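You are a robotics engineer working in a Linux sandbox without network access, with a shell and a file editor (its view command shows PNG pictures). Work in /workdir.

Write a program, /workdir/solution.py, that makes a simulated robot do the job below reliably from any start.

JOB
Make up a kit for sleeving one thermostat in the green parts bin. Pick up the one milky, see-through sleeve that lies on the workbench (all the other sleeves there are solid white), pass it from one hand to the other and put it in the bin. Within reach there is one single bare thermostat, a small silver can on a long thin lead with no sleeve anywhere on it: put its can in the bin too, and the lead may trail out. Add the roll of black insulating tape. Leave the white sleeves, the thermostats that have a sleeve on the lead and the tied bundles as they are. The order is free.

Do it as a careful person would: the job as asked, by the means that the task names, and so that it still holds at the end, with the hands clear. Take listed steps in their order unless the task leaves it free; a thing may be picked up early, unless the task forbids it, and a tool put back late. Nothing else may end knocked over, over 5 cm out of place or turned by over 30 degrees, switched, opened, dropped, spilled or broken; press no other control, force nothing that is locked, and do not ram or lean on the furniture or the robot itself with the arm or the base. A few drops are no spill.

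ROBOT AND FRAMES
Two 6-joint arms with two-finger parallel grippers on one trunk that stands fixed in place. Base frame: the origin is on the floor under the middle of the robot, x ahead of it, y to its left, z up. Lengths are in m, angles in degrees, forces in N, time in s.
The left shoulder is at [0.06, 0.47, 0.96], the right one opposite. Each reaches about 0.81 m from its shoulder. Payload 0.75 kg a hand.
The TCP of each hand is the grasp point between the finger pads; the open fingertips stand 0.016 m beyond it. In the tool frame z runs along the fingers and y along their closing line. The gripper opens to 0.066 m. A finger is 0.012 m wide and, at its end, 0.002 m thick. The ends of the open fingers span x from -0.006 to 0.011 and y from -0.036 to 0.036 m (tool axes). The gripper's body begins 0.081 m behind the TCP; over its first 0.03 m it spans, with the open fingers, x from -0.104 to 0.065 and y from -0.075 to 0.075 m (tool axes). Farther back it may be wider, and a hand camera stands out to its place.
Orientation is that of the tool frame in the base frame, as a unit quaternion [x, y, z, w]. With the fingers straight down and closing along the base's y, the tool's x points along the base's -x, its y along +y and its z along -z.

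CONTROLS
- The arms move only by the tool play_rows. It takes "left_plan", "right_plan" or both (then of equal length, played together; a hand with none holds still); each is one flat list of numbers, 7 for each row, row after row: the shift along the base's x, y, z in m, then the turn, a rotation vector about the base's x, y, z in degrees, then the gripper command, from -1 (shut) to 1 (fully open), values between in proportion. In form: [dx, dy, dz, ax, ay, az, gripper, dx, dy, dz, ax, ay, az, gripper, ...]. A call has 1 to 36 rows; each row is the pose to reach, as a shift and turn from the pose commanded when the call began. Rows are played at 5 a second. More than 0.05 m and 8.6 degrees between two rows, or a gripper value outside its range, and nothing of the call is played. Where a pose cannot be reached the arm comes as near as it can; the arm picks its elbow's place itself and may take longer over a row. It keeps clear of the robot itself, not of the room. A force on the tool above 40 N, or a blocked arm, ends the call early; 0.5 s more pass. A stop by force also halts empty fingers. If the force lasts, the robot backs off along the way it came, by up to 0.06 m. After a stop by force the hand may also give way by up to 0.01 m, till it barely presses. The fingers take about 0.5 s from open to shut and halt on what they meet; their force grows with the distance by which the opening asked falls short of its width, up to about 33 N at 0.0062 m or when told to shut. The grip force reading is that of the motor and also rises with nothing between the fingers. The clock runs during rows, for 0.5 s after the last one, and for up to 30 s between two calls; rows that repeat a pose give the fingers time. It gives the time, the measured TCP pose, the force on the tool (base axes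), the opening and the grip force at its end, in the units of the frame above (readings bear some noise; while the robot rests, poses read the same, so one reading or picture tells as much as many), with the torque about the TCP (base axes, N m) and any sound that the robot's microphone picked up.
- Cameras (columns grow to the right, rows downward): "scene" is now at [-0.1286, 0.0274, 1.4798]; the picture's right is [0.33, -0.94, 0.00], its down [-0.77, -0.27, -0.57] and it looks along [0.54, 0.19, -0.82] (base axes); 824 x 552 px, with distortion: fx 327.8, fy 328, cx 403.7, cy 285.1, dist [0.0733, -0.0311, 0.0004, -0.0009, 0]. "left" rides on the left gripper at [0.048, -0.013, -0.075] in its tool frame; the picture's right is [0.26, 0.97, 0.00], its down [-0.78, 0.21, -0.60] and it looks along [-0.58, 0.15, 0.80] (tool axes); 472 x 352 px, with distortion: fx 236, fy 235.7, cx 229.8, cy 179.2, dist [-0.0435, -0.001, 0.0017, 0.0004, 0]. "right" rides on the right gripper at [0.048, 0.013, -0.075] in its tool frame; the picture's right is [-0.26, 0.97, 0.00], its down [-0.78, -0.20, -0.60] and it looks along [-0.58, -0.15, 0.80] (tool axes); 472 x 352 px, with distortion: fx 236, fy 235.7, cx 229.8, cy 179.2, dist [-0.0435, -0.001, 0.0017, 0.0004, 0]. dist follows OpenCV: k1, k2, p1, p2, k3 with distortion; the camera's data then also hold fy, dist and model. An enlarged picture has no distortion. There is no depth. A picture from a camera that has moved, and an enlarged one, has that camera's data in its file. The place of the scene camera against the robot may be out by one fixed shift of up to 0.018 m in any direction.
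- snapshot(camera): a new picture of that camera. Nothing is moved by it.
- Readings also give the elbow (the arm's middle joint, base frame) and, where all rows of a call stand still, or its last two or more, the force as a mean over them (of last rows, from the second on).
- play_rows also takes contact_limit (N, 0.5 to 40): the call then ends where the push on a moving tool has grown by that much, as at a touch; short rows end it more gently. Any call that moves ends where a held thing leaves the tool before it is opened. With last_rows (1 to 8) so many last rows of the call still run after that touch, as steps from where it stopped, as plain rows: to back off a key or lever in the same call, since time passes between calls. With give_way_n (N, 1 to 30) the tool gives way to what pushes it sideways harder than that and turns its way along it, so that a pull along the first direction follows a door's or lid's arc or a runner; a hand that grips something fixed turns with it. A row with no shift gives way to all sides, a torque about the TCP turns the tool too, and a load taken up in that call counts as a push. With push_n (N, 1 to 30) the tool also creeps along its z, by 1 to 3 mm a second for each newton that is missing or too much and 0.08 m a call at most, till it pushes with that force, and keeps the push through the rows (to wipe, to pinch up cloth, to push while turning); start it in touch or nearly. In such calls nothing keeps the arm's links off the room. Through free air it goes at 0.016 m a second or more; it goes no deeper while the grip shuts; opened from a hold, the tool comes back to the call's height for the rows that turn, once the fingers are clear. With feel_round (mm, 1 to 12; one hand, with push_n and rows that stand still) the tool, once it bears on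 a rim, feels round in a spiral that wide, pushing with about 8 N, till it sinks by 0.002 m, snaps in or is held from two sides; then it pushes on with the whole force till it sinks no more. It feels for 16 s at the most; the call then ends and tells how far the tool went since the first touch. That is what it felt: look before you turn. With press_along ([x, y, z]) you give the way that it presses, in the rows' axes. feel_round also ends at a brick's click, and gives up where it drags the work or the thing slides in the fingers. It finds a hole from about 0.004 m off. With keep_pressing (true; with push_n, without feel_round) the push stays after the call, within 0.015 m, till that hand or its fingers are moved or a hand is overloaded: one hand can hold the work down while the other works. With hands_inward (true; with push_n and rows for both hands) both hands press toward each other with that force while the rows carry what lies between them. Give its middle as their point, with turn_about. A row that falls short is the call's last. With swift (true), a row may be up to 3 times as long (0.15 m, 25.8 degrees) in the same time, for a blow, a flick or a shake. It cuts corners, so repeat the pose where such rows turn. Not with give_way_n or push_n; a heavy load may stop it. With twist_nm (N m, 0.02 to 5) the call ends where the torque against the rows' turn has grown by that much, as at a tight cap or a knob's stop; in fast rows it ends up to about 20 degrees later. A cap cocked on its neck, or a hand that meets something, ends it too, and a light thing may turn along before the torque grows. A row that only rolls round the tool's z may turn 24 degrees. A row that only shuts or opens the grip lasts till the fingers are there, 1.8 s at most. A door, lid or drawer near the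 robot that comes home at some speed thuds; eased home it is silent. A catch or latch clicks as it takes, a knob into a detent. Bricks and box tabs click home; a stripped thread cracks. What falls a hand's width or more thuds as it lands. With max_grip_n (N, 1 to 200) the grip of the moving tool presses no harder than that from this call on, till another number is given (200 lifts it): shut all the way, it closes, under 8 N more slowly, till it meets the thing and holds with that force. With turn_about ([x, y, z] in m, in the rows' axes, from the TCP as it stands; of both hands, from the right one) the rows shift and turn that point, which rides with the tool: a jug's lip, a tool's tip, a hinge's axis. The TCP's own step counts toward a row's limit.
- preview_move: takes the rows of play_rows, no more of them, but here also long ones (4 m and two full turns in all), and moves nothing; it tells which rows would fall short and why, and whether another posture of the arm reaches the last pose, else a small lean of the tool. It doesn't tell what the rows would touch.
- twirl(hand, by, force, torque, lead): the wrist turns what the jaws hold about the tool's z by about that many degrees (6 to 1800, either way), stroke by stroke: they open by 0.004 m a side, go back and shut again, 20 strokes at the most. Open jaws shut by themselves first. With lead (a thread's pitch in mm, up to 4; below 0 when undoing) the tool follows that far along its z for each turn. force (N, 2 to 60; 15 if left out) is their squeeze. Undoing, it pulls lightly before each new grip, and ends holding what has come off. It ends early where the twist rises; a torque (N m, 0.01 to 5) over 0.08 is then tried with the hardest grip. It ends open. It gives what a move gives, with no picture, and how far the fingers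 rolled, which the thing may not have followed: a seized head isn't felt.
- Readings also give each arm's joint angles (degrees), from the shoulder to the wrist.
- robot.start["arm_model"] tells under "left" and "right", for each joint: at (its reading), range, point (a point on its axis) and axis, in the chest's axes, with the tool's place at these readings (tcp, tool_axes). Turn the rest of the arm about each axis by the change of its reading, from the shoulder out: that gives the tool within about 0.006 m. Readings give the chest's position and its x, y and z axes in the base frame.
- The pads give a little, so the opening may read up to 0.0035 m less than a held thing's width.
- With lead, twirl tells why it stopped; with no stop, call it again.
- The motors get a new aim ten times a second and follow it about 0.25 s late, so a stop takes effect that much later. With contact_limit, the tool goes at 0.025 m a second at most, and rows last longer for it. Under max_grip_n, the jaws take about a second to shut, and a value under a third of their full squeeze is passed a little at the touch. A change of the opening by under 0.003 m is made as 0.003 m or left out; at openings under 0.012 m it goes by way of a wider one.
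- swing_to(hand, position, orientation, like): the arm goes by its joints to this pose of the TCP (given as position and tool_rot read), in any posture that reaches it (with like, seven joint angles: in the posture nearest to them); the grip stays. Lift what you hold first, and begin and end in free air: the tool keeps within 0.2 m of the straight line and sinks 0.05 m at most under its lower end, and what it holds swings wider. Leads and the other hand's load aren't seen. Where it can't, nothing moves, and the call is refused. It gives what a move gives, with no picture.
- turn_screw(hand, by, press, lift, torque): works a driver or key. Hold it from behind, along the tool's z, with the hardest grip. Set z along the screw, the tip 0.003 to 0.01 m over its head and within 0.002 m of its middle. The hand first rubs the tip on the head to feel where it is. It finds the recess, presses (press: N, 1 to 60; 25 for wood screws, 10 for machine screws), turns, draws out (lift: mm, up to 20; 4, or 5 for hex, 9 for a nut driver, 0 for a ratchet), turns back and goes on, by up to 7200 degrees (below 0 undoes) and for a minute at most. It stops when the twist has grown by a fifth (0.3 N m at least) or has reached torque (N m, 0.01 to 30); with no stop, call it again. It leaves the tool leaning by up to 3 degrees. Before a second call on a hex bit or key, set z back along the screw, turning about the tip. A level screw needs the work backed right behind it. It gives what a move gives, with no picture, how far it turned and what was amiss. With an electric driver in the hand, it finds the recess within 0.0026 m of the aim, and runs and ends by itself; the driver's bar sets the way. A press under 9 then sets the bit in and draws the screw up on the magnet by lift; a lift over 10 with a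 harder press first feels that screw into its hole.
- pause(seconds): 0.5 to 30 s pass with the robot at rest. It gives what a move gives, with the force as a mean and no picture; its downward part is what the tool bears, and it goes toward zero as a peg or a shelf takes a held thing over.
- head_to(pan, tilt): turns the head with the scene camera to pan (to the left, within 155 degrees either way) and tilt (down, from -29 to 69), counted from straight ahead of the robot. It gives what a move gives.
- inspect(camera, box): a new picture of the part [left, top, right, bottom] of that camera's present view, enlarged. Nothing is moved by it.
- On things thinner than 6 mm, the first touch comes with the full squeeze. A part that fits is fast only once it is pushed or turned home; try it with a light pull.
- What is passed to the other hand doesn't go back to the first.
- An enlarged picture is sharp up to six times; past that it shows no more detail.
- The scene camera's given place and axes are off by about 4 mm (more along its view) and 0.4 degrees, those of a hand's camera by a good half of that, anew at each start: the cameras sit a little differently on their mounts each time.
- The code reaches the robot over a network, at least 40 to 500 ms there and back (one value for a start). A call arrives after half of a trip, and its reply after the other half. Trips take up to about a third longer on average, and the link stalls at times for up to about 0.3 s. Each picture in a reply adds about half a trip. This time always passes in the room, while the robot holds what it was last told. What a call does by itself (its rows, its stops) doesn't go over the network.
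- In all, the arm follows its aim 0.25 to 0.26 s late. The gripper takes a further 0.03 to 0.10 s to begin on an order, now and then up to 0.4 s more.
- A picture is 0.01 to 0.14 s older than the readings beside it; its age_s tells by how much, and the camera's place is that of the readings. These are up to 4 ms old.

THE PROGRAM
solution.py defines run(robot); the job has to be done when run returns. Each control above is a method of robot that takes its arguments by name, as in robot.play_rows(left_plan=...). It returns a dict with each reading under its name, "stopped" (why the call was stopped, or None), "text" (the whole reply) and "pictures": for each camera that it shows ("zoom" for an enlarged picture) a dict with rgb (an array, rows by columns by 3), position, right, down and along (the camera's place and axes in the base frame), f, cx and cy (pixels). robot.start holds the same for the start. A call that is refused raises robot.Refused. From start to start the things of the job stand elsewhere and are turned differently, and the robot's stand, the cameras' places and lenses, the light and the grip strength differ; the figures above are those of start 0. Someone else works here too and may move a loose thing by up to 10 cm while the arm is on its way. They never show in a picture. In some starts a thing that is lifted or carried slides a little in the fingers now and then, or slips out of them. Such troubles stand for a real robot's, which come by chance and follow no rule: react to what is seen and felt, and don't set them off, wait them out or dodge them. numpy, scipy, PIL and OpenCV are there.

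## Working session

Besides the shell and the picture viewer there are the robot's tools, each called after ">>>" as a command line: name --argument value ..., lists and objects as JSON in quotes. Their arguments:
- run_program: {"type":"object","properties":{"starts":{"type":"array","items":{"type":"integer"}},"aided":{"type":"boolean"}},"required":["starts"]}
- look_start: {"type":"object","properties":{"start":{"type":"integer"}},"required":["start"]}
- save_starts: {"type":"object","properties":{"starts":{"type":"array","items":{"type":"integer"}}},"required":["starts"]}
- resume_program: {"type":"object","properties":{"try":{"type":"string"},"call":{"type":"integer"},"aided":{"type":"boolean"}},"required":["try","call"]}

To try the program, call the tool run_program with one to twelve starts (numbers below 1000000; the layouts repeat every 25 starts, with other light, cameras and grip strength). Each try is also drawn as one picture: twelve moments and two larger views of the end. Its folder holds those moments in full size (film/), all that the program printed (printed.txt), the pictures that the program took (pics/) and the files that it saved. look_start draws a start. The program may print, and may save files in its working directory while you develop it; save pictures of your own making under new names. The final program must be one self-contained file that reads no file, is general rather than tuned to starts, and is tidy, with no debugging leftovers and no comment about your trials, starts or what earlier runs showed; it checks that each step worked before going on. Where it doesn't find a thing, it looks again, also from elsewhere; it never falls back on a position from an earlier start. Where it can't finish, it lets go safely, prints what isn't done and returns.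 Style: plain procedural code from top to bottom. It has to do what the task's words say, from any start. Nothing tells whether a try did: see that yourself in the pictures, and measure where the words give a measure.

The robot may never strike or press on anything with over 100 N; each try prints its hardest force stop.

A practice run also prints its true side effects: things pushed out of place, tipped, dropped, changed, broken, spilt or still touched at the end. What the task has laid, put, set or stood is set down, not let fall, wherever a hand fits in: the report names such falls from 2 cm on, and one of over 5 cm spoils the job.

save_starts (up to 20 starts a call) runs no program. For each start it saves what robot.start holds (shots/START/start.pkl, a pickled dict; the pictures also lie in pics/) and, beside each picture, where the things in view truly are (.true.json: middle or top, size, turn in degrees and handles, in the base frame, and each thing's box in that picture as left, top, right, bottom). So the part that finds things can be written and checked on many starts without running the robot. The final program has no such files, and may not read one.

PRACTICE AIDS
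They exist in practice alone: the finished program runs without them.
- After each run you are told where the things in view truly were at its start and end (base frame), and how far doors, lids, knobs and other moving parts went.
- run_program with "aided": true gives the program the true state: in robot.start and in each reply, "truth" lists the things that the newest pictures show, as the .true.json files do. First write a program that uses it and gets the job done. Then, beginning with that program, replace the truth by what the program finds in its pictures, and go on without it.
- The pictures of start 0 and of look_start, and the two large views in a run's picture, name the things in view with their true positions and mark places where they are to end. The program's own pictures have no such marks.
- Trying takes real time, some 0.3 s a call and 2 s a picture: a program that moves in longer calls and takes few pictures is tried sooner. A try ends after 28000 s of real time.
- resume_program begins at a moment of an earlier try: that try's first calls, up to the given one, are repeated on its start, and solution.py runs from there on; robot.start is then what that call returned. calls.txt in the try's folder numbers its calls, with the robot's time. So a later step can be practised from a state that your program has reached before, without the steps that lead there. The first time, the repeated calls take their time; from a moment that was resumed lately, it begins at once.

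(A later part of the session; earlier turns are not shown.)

```bash
cd /workdir && cat src/g_steps.py src/z_run.py
```

```text
# ---------------------------------------------------------------- looking over the bench

def zoom_on(job, point, focal=1700):
    """An enlarged picture of the head camera round a point."""
    overview = job["overview"]
    half = np.array(overview["rgb"].shape[1::-1]) * overview["focal"][0] / focal / 2
    middle = np.clip(project(overview, point), half, overview["rgb"].shape[1::-1] - half)
    box = [int(n) for n in (*(middle - half), *(middle + half))]
    return as_view(job["robot"].inspect(camera="scene", box=box)["pictures"]["zoom"])


def park(job, hands=("left", "right")):
    """Take the hands up and out to the sides, clear of the work and of the head camera's view."""
    for step in (0.028, 0.014, 0.014):
        routes = {}
        for hand in hands:
            now = true_pose(hand, job[hand]["error"], job[hand]["joints"])
            if np.linalg.norm(now[0] - PARKED[hand]) > 0.05:
                rises = np.arange(0.04, BENCH + 0.26 - now[0][2], 0.04)
                routes[hand] = [joints_for(job, hand, *raised(job, hand, now, rise)) for rise in rises]
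                routes[hand].append(inverse(hand, PARKED[hand], DOWN))
        if not routes or move(job, routes, step):
            return True
    return False


def survey(job, head_poses=HEAD_POSES):
    """Map the bench with the hands out of the way; False if the bin isn't seen from any head pose."""
    trailing = [hand for hand in SIDE if holds(job, hand) and job[hand]["load"]["dangles"]]
    for hand in trailing:
        travel(job, hand, raised(job, hand, job[hand]["rest"], 0.09))
    park(job, [hand for hand in SIDE if hand not in trailing])
    for pan, tilt in head_poses:
        if job["head"] != (pan, tilt):
            job["reading"], job["head"] = job["robot"].head_to(pan=pan, tilt=tilt), (pan, tilt)
            job["overview"] = as_view(job["robot"].snapshot(camera="scene")["pictures"]["scene"])
        tiles = [zoom_on(job, np.array([x, y, BENCH])) for x, y in TILE_MIDDLES]
        chart = make_chart(stitch(tiles), job["chart"] and job["chart"]["lift"])
        if chart is not None:
            job["chart"] = chart
            keep_chart(job)  # DEV
            return True
    return False


def look_from(job, hand, offset, angles):
    """The hand's view from a place beside the bin, given with the tool's leans and spin."""
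    set_grip(job, hand, FULL_OPENING)
    travel(job, hand, (job["chart"]["bin"][0] + offset, leaning(*np.array(angles, float))))
    return look(job, hand)


def calibrate(job, hand):
    """Find out where a hand truly is; True if two of its pictures fit the map."""
    fitted = 0
    for offset, angles in LOOKOUTS[hand]:
        fitted += look_from(job, hand, offset, angles)["matched"]
        if fitted == 2:
            break
    return fitted == 2


def locate(job, finder):
    """What a finder makes of the map, or failing that of other views; None if it finds nothing."""
    found = finder(job["chart"])
    for head_pose in HEAD_POSES[1:] + HEAD_POSES[:1]:
        if found is None and survey(job, [head_pose]):
            found = finder(job["chart"])
    for hand in SIDE:
        if found is None:
            for offset, angles in LOOKOUTS[hand]:
                view = look_from(job, hand, offset, angles)
                found = finder(describe(view, job["chart"]["bin"], [job["chart"]])) if view["matched"] else None
                note("locate", finder.__name__, hand, found is not None)  # DEV
                if found is not None:
                    break
            park(job, [hand])
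    return found


def peep(job):
    """The picture of the bin's floor as the right hand sees it from above, always from the same pose."""
    if job["peep"] is None or np.linalg.norm(job["peep"]["bin"] - job["chart"]["bin"][0]) > 0.01:
        job["peep"] = {"bin": job["chart"]["bin"][0], "pose": plan_peep(job)}
    park(job, ["left"])
    set_grip(job, "right", FULL_OPENING)
    travel(job, "right", job["peep"]["pose"])
    return floor_picture(look(job, "right"), job["chart"]["bin"])


# ---------------------------------------------------------------- taking, passing and setting down

def let_go(job, hand, opening):
    set_grip(job, hand, opening)
    job[hand]["load"] = None


def climb(job, hand, poses):
    """Go up through those of these poses that lie above the hand, and go on after a stop."""
    for _ in range(5):
        above = [pose for pose in poses[:-1] if pose[0][2] > tool_now(job, hand)[0][2] + 0.002]
        if move_to(job, hand, *above, poses[-1], step=0.01):
            break


def withdraw(job, hand, pose, rise):
    """Draw the open fingers out from under what they have let go, and only then lift them."""
    way_out = [raised(job, hand, backed(pose, WITHDRAWAL), part) for part in np.linspace(0.008, rise, 5)]
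    climb(job, hand, [raised(job, hand, pose, 0.006), *way_out])


def take(job, hand, grasp, opening, points, still_there, press=0.0, dangles=False):
    """Go down to a grasp if its thing is still there, grip and lift; True if the hand then holds it."""
    park(job, [other for other in SIDE if other != hand])
    set_grip(job, hand, opening)
    for distance in (HOVER, 0.04):
        if not travel(job, hand, backed(grasp, distance)):
            return False
        view = look(job, hand)
        if not (view["matched"] and still_there(view)):
            return False
    if not move_to(job, hand, backed(grasp, 0.02), (grasp[0] - press * UP, grasp[1]), step=0.008, touching=True):
        return False
    gripped = grasp[0] + (tool_now(job, hand)[0] - grasp[0]) * [1, 1, 0 if press else 1], grasp[1]
    keep_raw(job, hand, "at_grasp")  # DEV
    set_grip(job, hand, 0)
    job[hand].update(load=make_load(points, gripped, dangles), rest=grasp)
    if not holds(job, hand):
        let_go(job, hand, opening)
    move_to(job, hand, raised(job, hand, grasp, 0.09 if dangles else 0.05), step=0.012)
    return holds(job, hand)


def come_over_bin(job, hand, pose, bin_stayed):
    """Bring the load to a pose over the bin, looking on the way; True if the bin is where the map has it."""
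    seen = bin_stayed
    for station in ((pose[0] + [-0.06, 0, 0.015], pose[1]), pose):
        if not (travel(job, hand, station) and holds(job, hand)):
            return False
        view = look(job, hand)
        seen = (seen or view["matched"]) and not view["bin_amiss"]
    return seen


def set_down(job, hand, size, height, give=0.0):
    """Put what the hand holds in the bin, where it takes up this radius and height; True if it was let go there."""
    arm, bin_stayed = job[hand], False
    for _ in range(4):
        plan = holds(job, hand) and plan_placing(job, hand, arm["load"], opening_of(job, hand), arm["joints"], give)
        if not plan:
            break
        points = load_points(arm["load"], plan[0])
        rise = BENCH + BIN_HEIGHT + 0.02 - points[:, 2].min()
        way_in = [raised(job, hand, plan[0], part) for part in np.linspace(rise, 0, 6)]
        if not come_over_bin(job, hand, way_in[0], bin_stayed):
            before = job["chart"]["bin"][0]
            bin_stayed = survey(job) and np.linalg.norm(job["chart"]["bin"][0] - before) < 0.003
        elif move_to(job, hand, *way_in, step=0.012, touching=True) and holds(job, hand):
            keep_raw(job, hand, "in_bin")  # DEV
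            job["contents"].append((in_bin_frame(job, points).mean(0)[:2], size, height))
            let_go(job, hand, opening_of(job, hand) + RELEASE + 0.002)
            withdraw(job, hand, plan[0], rise - 0.02)
            keep_raw(job, hand, "out")  # DEV
            return True
        else:
            climb(job, hand, way_in[::-1])
    return False


def lay_down(job, hand):
    """Put what the hand holds down on the bench, at its pose of rest."""
    rest = job[hand]["rest"]
    travel(job, hand, raised(job, hand, rest, 0.05))
    if holds(job, hand):
        move_to(job, hand, rest, step=0.008, touching=True)
        let_go(job, hand, opening_of(job, hand) + RELEASE + 0.005)
        withdraw(job, hand, rest, 0.03)


def grip_sleeve(job, goal):
    """Shut the right hand on the offered sleeve, at the depth where the fingers' taper holds it well."""
    depth, spare_depths = 0.0, [-0.009, 0.009]
    for _ in range(4):
        if not (move_to(job, "right", backed(goal, -depth), step=0.01) and holds(job, "left")):
            return False
        keep_raw(job, "right", "pass")  # DEV
        opening = set_grip(job, "right", 0)
        if opening > 0.0015:
            return True
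        set_grip(job, "right", PASS_OPENING)
        if opening > 0.0003:
            depth -= (0.0025 - opening) / FINGER_TAPER
        elif spare_depths:
            depth = spare_depths.pop(0)
        else:
            break
    return False


def pass_over(job):
    """Hand the sleeve from the left to the right; True if the right hand then holds it."""
    poses = plan_pass(job, job["left"]["load"]["points"])
    if poses is None or not (travel(job, "left", poses["left"]) and holds(job, "left")):
        return False
    look(job, "left")
    sleeve = load_points(job["left"]["load"], tool_now(job, "left"))
    goal = nudged(poses["right"], change_between(poses["left"], tool_now(job, "left")), poses["left"][0])
    set_grip(job, "right", PASS_OPENING)
    if not (travel(job, "right", backed(goal, 0.06)) and holds(job, "left")):
        return False
    look(job, "right")
    if not (move_to(job, "right", backed(goal, 0.02), step=0.01) and grip_sleeve(job, goal)):
        move_to(job, "right", backed(goal, 0.06), step=0.012)
        park(job, ["right"])
        return False
    lowest = np.vstack([sleeve, carried(hand_shape("right", PASS_OPENING), *goal)])[:, 2].min()
    job["right"].update(load=make_load(sleeve, goal), rest=(goal[0] + (BENCH + 0.01 - lowest) * UP, goal[1]))
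    let_go(job, "left", PASS_OPENING)
    move_to(job, "left", backed(poses["left"], 0.06), step=0.012)
    job["passed"] |= holds(job, "right")
    park(job, ["left"])
    return holds(job, "right")


def best_taker(job, options, opening, width, points, clutter, height, most_lean):
    """Of several (hand, spots, closing lines), the hand and grasp that serve best for setting down."""
    plans = []
    for hand, spots, closings in options:
        found = choose_grasp(job, hand, spots, closings, height, opening, clutter, most_lean)
        placing = found and plan_placing(job, hand, make_load(points, found[0]), width, joints_for(job, hand, *found[0]))
        if placing:
            plans.append((found[1] + placing[1], len(plans), hand, found[0]))
    return min(plans)[2:] if plans else (None, None)


def fetch_sleeve(job, sleeve):
    """Take the sleeve near one end, pass it over and set it down. Once passed, it is the right hand's."""
    ends = np.array([5, 5, 35, 35])
    closings = np.cross(UP, unit(sleeve[ends + 2] - sleeve[ends - 2])) * np.array([[1], [-1], [1], [-1]])
    clutter = clutter_map(job, sleeve, 0.005)

    def still_there(view):
        evidence, in_sight = line_evidence(view, sleeve)
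        goes_on = np.prod(line_evidence(view, beyond_ends(sleeve)), 0).max(1).reshape(2, 5).min(1)
        note("sleeve evidence", in_sight.sum(), evidence[in_sight].mean(), np.mean(evidence[in_sight] < 0.25), goes_on)  # DEV
        return np.sum(evidence[in_sight] < 0.25) <= 0.3 * in_sight.sum() and goes_on.max() < 0.3

    for hand in ("right", "left") if job["passed"] else ("left",):
        found = choose_grasp(job, hand, sleeve[ends], closings, 0.0, SLEEVE_OPENING, clutter, 44)
        if found is not None:
            return (take(job, hand, found[0], SLEEVE_OPENING, sleeve, still_there, press=0.004)
                    and (hand == "right" or pass_over(job)) and set_down(job, "right", 0.07, 2 * SLEEVE_RADIUS, give=0.007))
    return False


def fetch_tape(job, top):
    """Take the roll by its wall and set it down."""
    outward = np.column_stack([circle(36), np.zeros(36)])
    points = top + np.vstack([TAPE_OUTER * outward[::3], TAPE_OUTER * outward[::3] - TAPE_HEIGHT * UP])
    sight = top - job["chart"]["view"]["place"]
    clutter = clutter_map(job, [top, top - sight * TAPE_HEIGHT / sight[2]], TAPE_OUTER + 0.004)
    spots = top + 0.0215 * outward - 0.006 * UP
    hand, grasp = best_taker(job, [(hand, spots, flip * outward) for hand in SIDE for flip in (1, -1)],
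                             TAPE_OPENING, TAPE_OUTER - TAPE_INNER, points, clutter, 0.005, 24)

    def still_there(view):
        seen = find_tape(dict(job["chart"], view=view))
        note("tape seen", None if seen is None else (seen - top) * 1000)  # DEV
        return seen is not None and np.linalg.norm(seen - top) < 0.005

    return (hand is not None and take(job, hand, grasp, TAPE_OPENING, points, still_there)
            and set_down(job, hand, TAPE_OUTER + 0.012, TAPE_HEIGHT))


def can_shows(view, thermostat, least=0.35):
    middle, axes = thermostat[:2]
    share, seen, *_ = fit_can(view, middle, axes[:, 0], 0.004)
    note("can seen", share, (seen - middle) * 1000)  # DEV
    return share > least


def fetch_thermostat(job, thermostat):
    """Carry the thermostat by its lead, on which the can hangs down to the bin's floor.

    Where the lead is too far or among others, draw the can to a better place instead.
    """
    middle, axes, size, lead = thermostat
    can = middle + np.array(corners(*np.outer(size, [-0.5, 0.5]))) @ axes.T
    eye = job["chart"]["view"]["place"]
    clutter = clutter_map(job, np.vstack([on_plane(eye, can - eye, BENCH), can]), 0.009, lead)
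    line = on_plane(eye, lead - eye, BENCH + LEAD_HEIGHT)
    index = max(np.argmax(np.linalg.norm(line - middle, axis=1) > LEAD_PINCH), 8)
    pinch, closing = line[index], np.cross(UP, unit(line[index + 8] - line[index - 8]))
    heading = np.cross(closing, UP)
    sweep = np.array(corners(np.arange(-8, 9, 2), np.arange(-14, 15, 2), [0])) * CELL @ [heading, closing, UP]
    free = sample(clutter, place_cell(pinch + sweep)).max() == 0
    found = free and choose_grasp(job, "left", pinch[None], closing[None], 0.002, LEAD_OPENING, clutter, 24)
    if found:
        straight = pinch[None] - LEAD_PINCH * heading - 0.003 * UP
        return (take(job, "left", found[0], LEAD_OPENING, straight, lambda view: lead_shows(view, line, index), dangles=True)
                and lifted(job, thermostat) and set_down(job, "left", 0.03, size[2], give=0.01))
    opening = size[1] + 0.02
    found = choose_grasp(job, "left", np.array([middle] * 2), np.outer([1, -1], axes[:, 1]), 0.004, opening, clutter, 52)
    rest = found and plan_drawing(job, found[0], hand_shape("left", opening), thermostat, clutter)
    if rest and take(job, "left", found[0], opening, can, lambda view: can_shows(view, thermostat)):
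        job["left"]["rest"] = rest
        lay_down(job, "left")
    return False


def lead_shows(view, line, index):
    """Whether a hand's picture shows the lead within a few millimetres of where it is to be pinched."""
    part = line[max(index - 30, 0):index + 10:2]
    across = np.cross(UP, unit(part[-1] - part[0]))
    evidence, in_sight = line_evidence(view, part[:, None] + np.outer(np.linspace(-0.005, 0.005, 11), across))
    note("lead evidence", in_sight[:, 5].sum(), (evidence * in_sight).max(1))  # DEV
    return np.sum((evidence * in_sight).max(1) > 0.25) >= 0.7 * in_sight.all(1).sum()


def lifted(job, thermostat):
    """Whether the can has left its place, as the head camera sees it; if not, the hand opens."""
    view = zoom_on(job, thermostat[0])
    if can_shows(dict(view, place=view["place"] + job["chart"]["lift"] * UP), thermostat, least=0.45):
        let_go(job, "left", LEAD_OPENING)
    return holds(job, "left")


# ---------------------------------------------------------------- the job

# Each thing's finder and fetcher, and the least breadth (m) and area (m2) that it shows in the bin.
# The thermostat comes last, so that nothing has to be set down beside its trailing lead.
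KIT = {"tape": (find_tape, fetch_tape, 0.007, 0.0008),
       "milky sleeve": (find_sleeve, fetch_sleeve, 0.003, 0.00008),
       "bare thermostat": (find_thermostat, fetch_thermostat, 0.008, 0.00008)}


def new_job(robot):
    job = {"robot": robot, "reading": robot.start, "head": None, "overview": None, "chart": None, "peep": None, "floor": None,
           "contents": [], "passed": False, "done": []}
    for hand in SIDE:
        job[hand] = {"grip": 1.0, "load": None, "rest": None,
                     "error": np.zeros(12), "doubt": np.diag(FIRST_DOUBT ** 2)}
        take_bearings(job, hand)
    return job


def empty_hands(job):
    for hand in SIDE:
        if holds(job, hand):
            lay_down(job, hand)
        job[hand]["load"] = None


def add_to_kit(job, name):
    """Fetch a thing, anew after a mishap; True once it has left the bench and shows in the bin."""
    finder, fetch, breadth, least_area = KIT[name]
    for attempt in range(MOST_TRIES):
        note("=====", name, attempt, job["reading"]["clock"])  # DEV
        found = locate(job, finder)
        fetched = found is not None and fetch(job, found)
        empty_hands(job)
        survey(job)
        if fetched or finder(job["chart"]) is None:
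            before, job["floor"] = job["floor"], peep(job)
            note("area", new_area(before, job["floor"], breadth) * 1e6, fetched)  # DEV
            if new_area(before, job["floor"], breadth) > least_area:
                print(name[-4:], attempt + 1, round(job["reading"]["clock"]), end=" | ")  # DEV
                return True
        if found is None:
            break
    return False


def make_up_kit(job):
    """Fetch one thing after the other, and then once more what is still missing."""
    if survey(job) and calibrate(job, "left") and park(job) and calibrate(job, "right"):
        job["floor"] = peep(job)
        for name in [*KIT, *KIT]:
            if name not in job["done"] and add_to_kit(job, name):
                job["done"].append(name)


def run(robot):
    job = new_job(robot)
    try:
        make_up_kit(job)
    except robot.Refused as refusal:
        print("The robot refused a call:", refusal)
        for hand in SIDE:
            take_bearings(job, hand)
    empty_hands(job)
    park(job)
    for name in KIT:
        if name not in job["done"]:
            print(f"Not done: the {name} isn't known to be in the bin.")
    if not job["passed"]:
        print("Not done: the sleeve wasn't passed from one hand to the other.")
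```

```bash
cd /workdir && cat src/b_pics.py src/c_match.py
```

```text
# ---------------------------------------------------------------- pictures

def as_view(picture):
    """A picture with its camera's data in the form that is used here."""
    axes = np.column_stack([picture["right"], picture["down"], picture["along"]])
    return {"rgb": np.asarray(picture["rgb"], np.float32),
            "place": np.array(picture["position"], float),
            "axes": Rotation.from_matrix(axes).as_matrix(),
            "focal": np.array([picture["f"], picture.get("fy", picture["f"])], float),
            "centre": np.array([picture["cx"], picture["cy"]], float),
            "dist": np.array(picture.get("dist", np.zeros(5)), float)}


def project(view, points):
    """Pixels of points; those far outside the field of view get -1000."""
    local = (np.asarray(points) - view["place"]) @ view["axes"]
    depth = np.maximum(local[..., 2], 1e-4)
    x, y = local[..., 0] / depth, local[..., 1] / depth
    k1, k2, p1, p2, k3 = view["dist"]
    square = np.minimum(x * x + y * y, 3.0)
    radial = 1 + square * (k1 + square * (k2 + square * k3))
    pixels = np.stack([x * radial + 2 * p1 * x * y + p2 * (square + 2 * x * x),
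                       y * radial + 2 * p2 * x * y + p1 * (square + 2 * y * y)], -1)
    return np.where(square[..., None] < 3.0, pixels * view["focal"] + view["centre"], -1000.0)


def rays(view, pixels):
    """Unit rays through pixels, in the camera's own axes."""
    if len(pixels) == 0:
        return np.zeros((0, 3))
    flat = (np.asarray(pixels, float) - view["centre"]) / view["focal"]
    flat = cv2.undistortPoints(flat.reshape(-1, 1, 2), np.eye(3), view["dist"]).reshape(-1, 2)
    return unit(np.column_stack([flat, np.ones(len(flat))]))


def sample(image, pixels):
    """Image values at pixels given as (column, row); zero outside."""
    pixels = np.asarray(pixels, np.float32)
    grid = pixels.reshape(-1, 1, 2) if pixels.ndim != 3 else pixels
    values = cv2.remap(image, grid[..., 0], grid[..., 1], cv2.INTER_LINEAR)
    return values.reshape(pixels.shape[:-1] + image.shape[2:])


def blur(image, sigma):
    return cv2.GaussianBlur(image.astype(np.float32), (0, 0), sigma)


def disc(size):
    return cv2.getStructuringElement(cv2.MORPH_ELLIPSE, (size, size))


def grow(mask, size):
    return cv2.dilate(mask.astype(np.uint8), disc(size)) > 0


def cell_place(cells, height):
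    """Places in the room of map cells given as (column, row)."""
    flat = MAP_CORNER - np.asarray(cells)[..., ::-1] * CELL
    return np.concatenate([flat, np.full(flat.shape[:-1] + (1,), height)], -1)


def place_cell(points):
    return ((MAP_CORNER - np.asarray(points)[..., :2]) / CELL)[..., ::-1]


def stitch(tiles):
    """Join enlarged pictures of one camera pose into one, with their exposures matched."""
    focal = tiles[0]["focal"]
    low = np.min([-t["centre"] / t["focal"] for t in tiles], 0) * focal
    high = np.max([(t["rgb"].shape[1::-1] - t["centre"]) / t["focal"] for t in tiles], 0) * focal
    size = tuple(int(n) for n in np.ceil(high - low))
    total, weight = np.zeros(size[::-1] + (3,), np.float32), np.zeros(size[::-1], np.float32)
    for tile in tiles:
        scale = focal / tile["focal"]
        matrix = np.column_stack([np.diag(scale), -low - scale * tile["centre"]])
        inside = np.pad(np.ones(np.subtract(tile["rgb"].shape[:2], 4), np.uint8), 2)
        share = cv2.warpAffine(cv2.distanceTransform(inside, cv2.DIST_L1, 3), matrix, size)
        glare = np.clip(tile["rgb"].min(2, keepdims=True) - 245, 0, 10) / 10
        rgb = cv2.warpAffine(tile["rgb"] * (1 + 0.2 * glare), matrix, size, flags=cv2.INTER_CUBIC)
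        both = (share > 1) & (weight > 1) & (rgb.min(2) > 40) & (rgb.max(2) < 200)
        if both.sum() > 200:
            rgb *= np.median(total[both] / weight[both, None] / rgb[both], 0)
        total += rgb * share[..., None]
        weight += share
    return dict(tiles[0], rgb=total / np.maximum(weight, 1e-6)[..., None], centre=-low, usable=weight > 0)


def green_share(rgb):
    """How much greener than red and blue a colour is, as a share of its green."""
    return (rgb[..., 1] - np.maximum(rgb[..., 0], rgb[..., 2])) / (rgb[..., 1] + 8)


def top_view(view, height):
    """The picture laid onto a level plane, and the cells in which it is of use."""
    cells = np.stack(np.meshgrid(np.arange(MAP_SHAPE[1]), np.arange(MAP_SHAPE[0])), -1)
    points = cell_place(cells, height)
    pixels = project(view, points)
    reach = np.linalg.norm(points - view["place"], axis=-1)
    footprint = reach ** 2 / max(view["place"][2] - height, 1e-3) / view["focal"][0]
    usable = (sample(view["usable"].astype(np.float32), pixels) > 0.99) & (footprint < 0.003)
    return sample(blur(view["rgb"], 0.6), pixels), usable


def relief(view):
    """Top view as brightness over that of the bare bench nearby, and where it holds."""
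    rgb, usable = top_view(view, BENCH + 0.0015)
    usable &= ~grow(green_share(blur(rgb, 1)) > 0.22, 5)
    grey = rgb.mean(2)
    if usable.sum() < 500:
        return np.zeros_like(grey), usable
    spread = blur(grey * usable, 8) / np.maximum(blur(usable, 8), 1e-3)
    filled = np.where(usable, grey, spread)
    plain = cv2.medianBlur(np.clip(filled, 0, 255).astype(np.uint8), 31)
    plain = np.clip(blur(plain, 3), 0.6 * np.median(grey[usable]), 1.35 * np.median(grey[usable]))
    return np.where(usable, grey / np.maximum(plain, 1) - 1, 0).astype(np.float32), usable


def centre_lines(bright, usable, sigma):
    """Cells on the middle of thin bright things, and the normals there."""
    smooth = blur(np.maximum(bright, 0), sigma)
    d_row, d_col = np.gradient(smooth)
    row_row, row_col = np.gradient(d_row)
    col_col = np.gradient(d_col, axis=1)
    mean, split = (row_row + col_col) / 2, np.hypot((col_col - row_row) / 2, row_col)
    across, along = mean - split, mean + split
    rows, cols = np.nonzero((across * sigma ** 2 < -0.06) & (np.abs(along) < -0.4 * across)
                            & ~grow(~usable, 7))
    angle = np.arctan2(2 * row_col[rows, cols], (col_col - row_row)[rows, cols]) / 2 + np.pi / 2
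    normals = np.column_stack([np.cos(angle), np.sin(angle)])
    offset = -(d_col[rows, cols] * normals[:, 0] + d_row[rows, cols] * normals[:, 1]) / across[rows, cols]
    on_line = np.abs(offset) < 0.55
    return (np.column_stack([cols, rows]) + offset[:, None] * normals)[on_line], normals[on_line]


# ---------------------------------------------------------------- the bin

def bin_outline_rays(view):
    """Rays through the outline of the bin's green."""
    rgb = blur(view["rgb"], 0.8)
    share = green_share(rgb)
    green = cv2.morphologyEx(((share > 0.25) & view["usable"]).astype(np.uint8), cv2.MORPH_OPEN, disc(3))
    green = cv2.morphologyEx(green, cv2.MORPH_CLOSE, disc(5))
    outlines = cv2.findContours(green, cv2.RETR_EXTERNAL, cv2.CHAIN_APPROX_NONE)[0]
    areas = [cv2.contourArea(outline) for outline in outlines]
    outlines = [o[:, 0] for o, area in zip(outlines, areas) if area > max(0.2 * max(areas), 300)]
    if not outlines:
        return np.zeros((0, 3))
    pixels = np.vstack(outlines)
    pixels = pixels[~grow(np.pad(~view["usable"], 1, constant_values=True), 13)[pixels[:, 1] + 1, pixels[:, 0] + 1]]
    pixels = pixels[::max(1, len(pixels) // 300)]
    if len(pixels) == 0:
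        return np.zeros((0, 3))
    d_row, d_col = np.gradient(blur(green, 2))
    outward = -unit(np.column_stack([d_col[pixels[:, 1], pixels[:, 0]], d_row[pixels[:, 1], pixels[:, 0]]]))
    steps = np.arange(-4, 4.1, 0.5)
    excess = rgb[..., 1] - (rgb[..., 0] + rgb[..., 2]) / 2
    profile = sample(excess, pixels[:, None] + steps[:, None] * outward[:, None])
    fall = np.maximum(-np.diff(profile, axis=1), 0) ** 3 + 1e-6
    offset = fall @ (steps[1:] - 0.25) / fall.sum(1)
    return rays(view, pixels + offset[:, None] * outward)


def bin_hull():
    """Corners, edges and the faces beside each edge of the bin's outside, in its own frame."""
    points = []
    for height, inset in ((0.001, 0.002), (BIN_HEIGHT, 0.0)):
        x, y = BIN_LENGTH / 2 - inset, BIN_WIDTH / 2 - inset
        points += corners([-x, x], [0.004 - y, y - 0.004], [height]) + corners([0.004 - x, x - 0.004], [-y, y], [height])
    points = np.array(points)
    hull = ConvexHull(points)
    edges = [(*np.delete(face, k), i, j) for i, face in enumerate(hull.simplices)
             for k, j in enumerate(hull.neighbors[i])
             if i < j and hull.equations[i, :3] @ hull.equations[j, :3] < 0.99999]
    return points, np.array(edges), hull.equations


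BIN_HULL = bin_hull()


def outline_miss(eye, directions, bin_pose):
    """Angle (rad) by which rays from the eye pass outside the bin's outline."""
    points, edges, faces = BIN_HULL
    eye = (eye - bin_pose[0]) @ bin_pose[1]
    seen = faces[:, :3] @ eye + faces[:, 3] > 0
    edges = edges[seen[edges[:, 2]] != seen[edges[:, 3]]]
    if len(edges) == 0:
        return np.full(len(directions), -1.0)
    normals = unit(np.cross(points[edges[:, 0]] - eye, points[edges[:, 1]] - eye))
    normals *= np.sign(normals @ (eye - points.mean(0)))[:, None]
    return (directions @ bin_pose[1] @ normals.T).max(1)


def find_bin(view, lift=None):
    """The bin's pose, and the lift by which the camera is higher than told; None if it isn't seen."""
    directions = bin_outline_rays(view) @ view["axes"].T
    if len(directions) < 100:
        return None
    middle = directions.mean(0)
    guess = view["place"] + middle * (BENCH + BIN_HEIGHT / 2 - view["place"][2]) / middle[2]
    usual, leeway = (0.0, 0.02) if lift is None else (lift, 0.00002)

    def pose_of(x):
        return np.array([x[0], x[1], BENCH]), turn([0, 0, x[2]])

    def misses(x):
        eye = view["place"] + (usual + x[3] * leeway) * UP
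        return np.append(outline_miss(eye, directions, pose_of(x)) * 1000, x[3])

    scale = [0.01, 0.01, 3, 0.5]
    fits = [least_squares(misses, [guess[0], guess[1], yaw, 0], loss="soft_l1", x_scale=scale)
            for yaw in (-45, 0, 45)]
    best = least_squares(misses, min(fits, key=lambda fit: fit.cost).x, loss="cauchy", x_scale=scale).x
    if np.mean(np.abs(misses(best)) < 2) < 0.55:
        return None
    return pose_of(best), usual + best[3] * leeway

# ---------------------------------------------------------------- matching a hand's picture to the map

def clear_of_fingers(view, tool, opening):
    """Pixels of a hand's picture that its own fingers don't cover."""
    covered = np.zeros(view["rgb"].shape[:2], np.uint8)
    for side in (-1, 1):
        points = finger_corners(opening, side)
        for part in (points[:8], points[4:]):
            local = (part @ tool[1].T + tool[0] - view["place"]) @ view["axes"]
            pixels = local[:, :2] / np.maximum(local[:, 2:], 0.004) * view["focal"] + view["centre"]
            cv2.fillConvexPoly(covered, cv2.convexHull(pixels.astype(np.int32)), 1)
    return ~grow(covered, 19)


def bulky(bright, usable):
    """Cells of things that are too broad to be a lead or a sleeve."""
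    odd = ((np.abs(blur(bright, 0.7)) > 0.22) & usable).astype(np.uint8)
    return cv2.morphologyEx(cv2.morphologyEx(odd, cv2.MORPH_CLOSE, disc(3)), cv2.MORPH_OPEN, disc(13)) > 0


def flat_lines(bright, usable):
    """Centre lines of the leads and sleeves that lie flat on the bench."""
    cells, normals = centre_lines(bright, usable, 1.8)
    keep = sample((~grow(bulky(bright, usable), 13)).astype(np.float32), cells) > 0.5 if len(cells) else []
    return cells[keep], normals[keep]


def on_plane(place, directions, height):
    """Where rays from a place meet a level plane."""
    down = np.minimum(directions[..., 2:], -0.02)
    return place + directions * (height - place[..., 2:]) / down


def match_to_map(view, pivot, chart, doubt):
    """Find the change of the camera's pose that lays its picture on the map.

    The change is a shift and a turn about the pivot, and doubt is its covariance. Returns the
    change, the doubt that is left, and which points of the lines and of the bin's outline fit.
    Points of the outline that lie within the bin come from what covers it, and are left out.
    """
    height = BENCH + 0.0015
    cells, normals = flat_lines(*relief(view))
    pick = slice(None, None, max(1, len(cells) // 400))
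    cells, normals = cells[pick], normals[pick]
    points = cell_place(cells, height)
    line_rays = unit(points - view["place"]) @ view["axes"]
    reach = np.linalg.norm(points - view["place"], axis=1)
    slack = 0.5 + 1.5 * reach ** 2 / (view["place"][2] - height) / view["focal"][0] / CELL
    rim_rays = bin_outline_rays(view)
    pose = view["place"], view["axes"]
    root = np.linalg.cholesky(doubt)

    def line_cells(guess):
        place, axes = nudged(pose, root @ guess, pivot)
        return place_cell(on_plane(place, line_rays @ axes.T, height))

    def rim_misses(guess):
        place, axes = nudged(pose, root @ guess, pivot)
        return outline_miss(place, rim_rays @ axes.T, chart["bin"]) * view["focal"][0] / 1.5

    def pair(guess):
        found = line_cells(guess)
        nearest = chart["tree"].query(np.column_stack([found, heading_code(normals)]))[1]
        return nearest, np.linalg.norm(found - chart["cells"][nearest], axis=1)

    def misses(guess, nearest, paired):
        across = np.sum((line_cells(guess) - chart["cells"][nearest]) * chart["normals"][nearest], 1)
        return np.concatenate([(across / slack)[paired], rim_misses(guess)])

    def refine(guess):
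        for gate in (10, 6, 3, 2):
            nearest, gap = pair(guess)
            paired = gap < gate * slack
            for _ in range(2):
                miss = misses(guess, nearest, paired)
                slope = np.column_stack([misses(guess + step, nearest, paired) - miss
                                         for step in np.eye(6) * 0.01]) * 100
                weight = 0.1 / (1 + (3 * miss / gate) ** 2) ** 2
                left = np.linalg.inv(slope.T @ (slope * weight[:, None]) + np.eye(6))
                guess = guess - left @ (slope.T @ (weight * miss) + guess)
        lines, rim = pair(guess)[1] / slack, rim_misses(guess)
        merit = np.exp(-np.concatenate([lines, rim]) ** 2 / 4).sum() - 3 * guess @ guess
        return merit, root @ guess, root @ left @ root.T, lines < 2, rim[rim > -2] < 2

    starts = [np.zeros(6)]
    if len(line_rays) > 20:
        trials = np.random.default_rng(0).normal(size=(6000, 6))
        changes = trials @ root.T
        rotations = turn(changes[:, 3:])
        places = pivot + changes[:, :3] + rotations @ (pose[0] - pivot)
        some = slice(None, None, max(1, len(line_rays) // 100))
        found = on_plane(places[:, None], line_rays[some] @ np.swapaxes(rotations @ pose[1], 1, 2), height)
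        closeness = sample(chart["closeness"], place_cell(found)) @ (1 / slack[some])
        starts += list(trials[np.argsort(-closeness)[:12]])
    return max((refine(start) for start in starts), key=lambda result: result[0])[1:]


def heading_code(normals):
    """Two numbers that are alike for lines that run alike."""
    return 5 * np.column_stack([normals[:, 0] ** 2 - normals[:, 1] ** 2, 2 * normals[:, 0] * normals[:, 1]])


def describe(view, bin_pose, others=()):
    """A chart of what a picture shows on the bench. What is found in it has to agree with the other charts."""
    bright, usable = relief(view)
    cells, normals = flat_lines(bright, usable)
    heights = np.where(bulky(bright, usable), 0.02, np.where(bright > 0.3, 0.005, 0.0)).astype(np.float32)
    return {"view": view, "bin": bin_pose, "bright": bright, "usable": usable,
            "cells": cells, "normals": normals, "heights": heights, "others": others}


def make_chart(view, lift=None):
    """The map of the bench from the head camera's picture; None if the bin isn't in it."""
    found = find_bin(view, lift)
    if found is None:
        return None
    chart = describe(dict(view, place=view["place"] + found[1] * UP), found[0])
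    cells, drawn = chart["cells"], np.ones(MAP_SHAPE, np.uint8)
    drawn[cells[:, 1].round().astype(int), cells[:, 0].round().astype(int)] = 0
    return dict(chart, lift=found[1],
                tree=cKDTree(np.column_stack([cells, heading_code(chart["normals"])])),
                closeness=np.exp(-cv2.distanceTransform(drawn, cv2.DIST_L2, 3) / 4))
```

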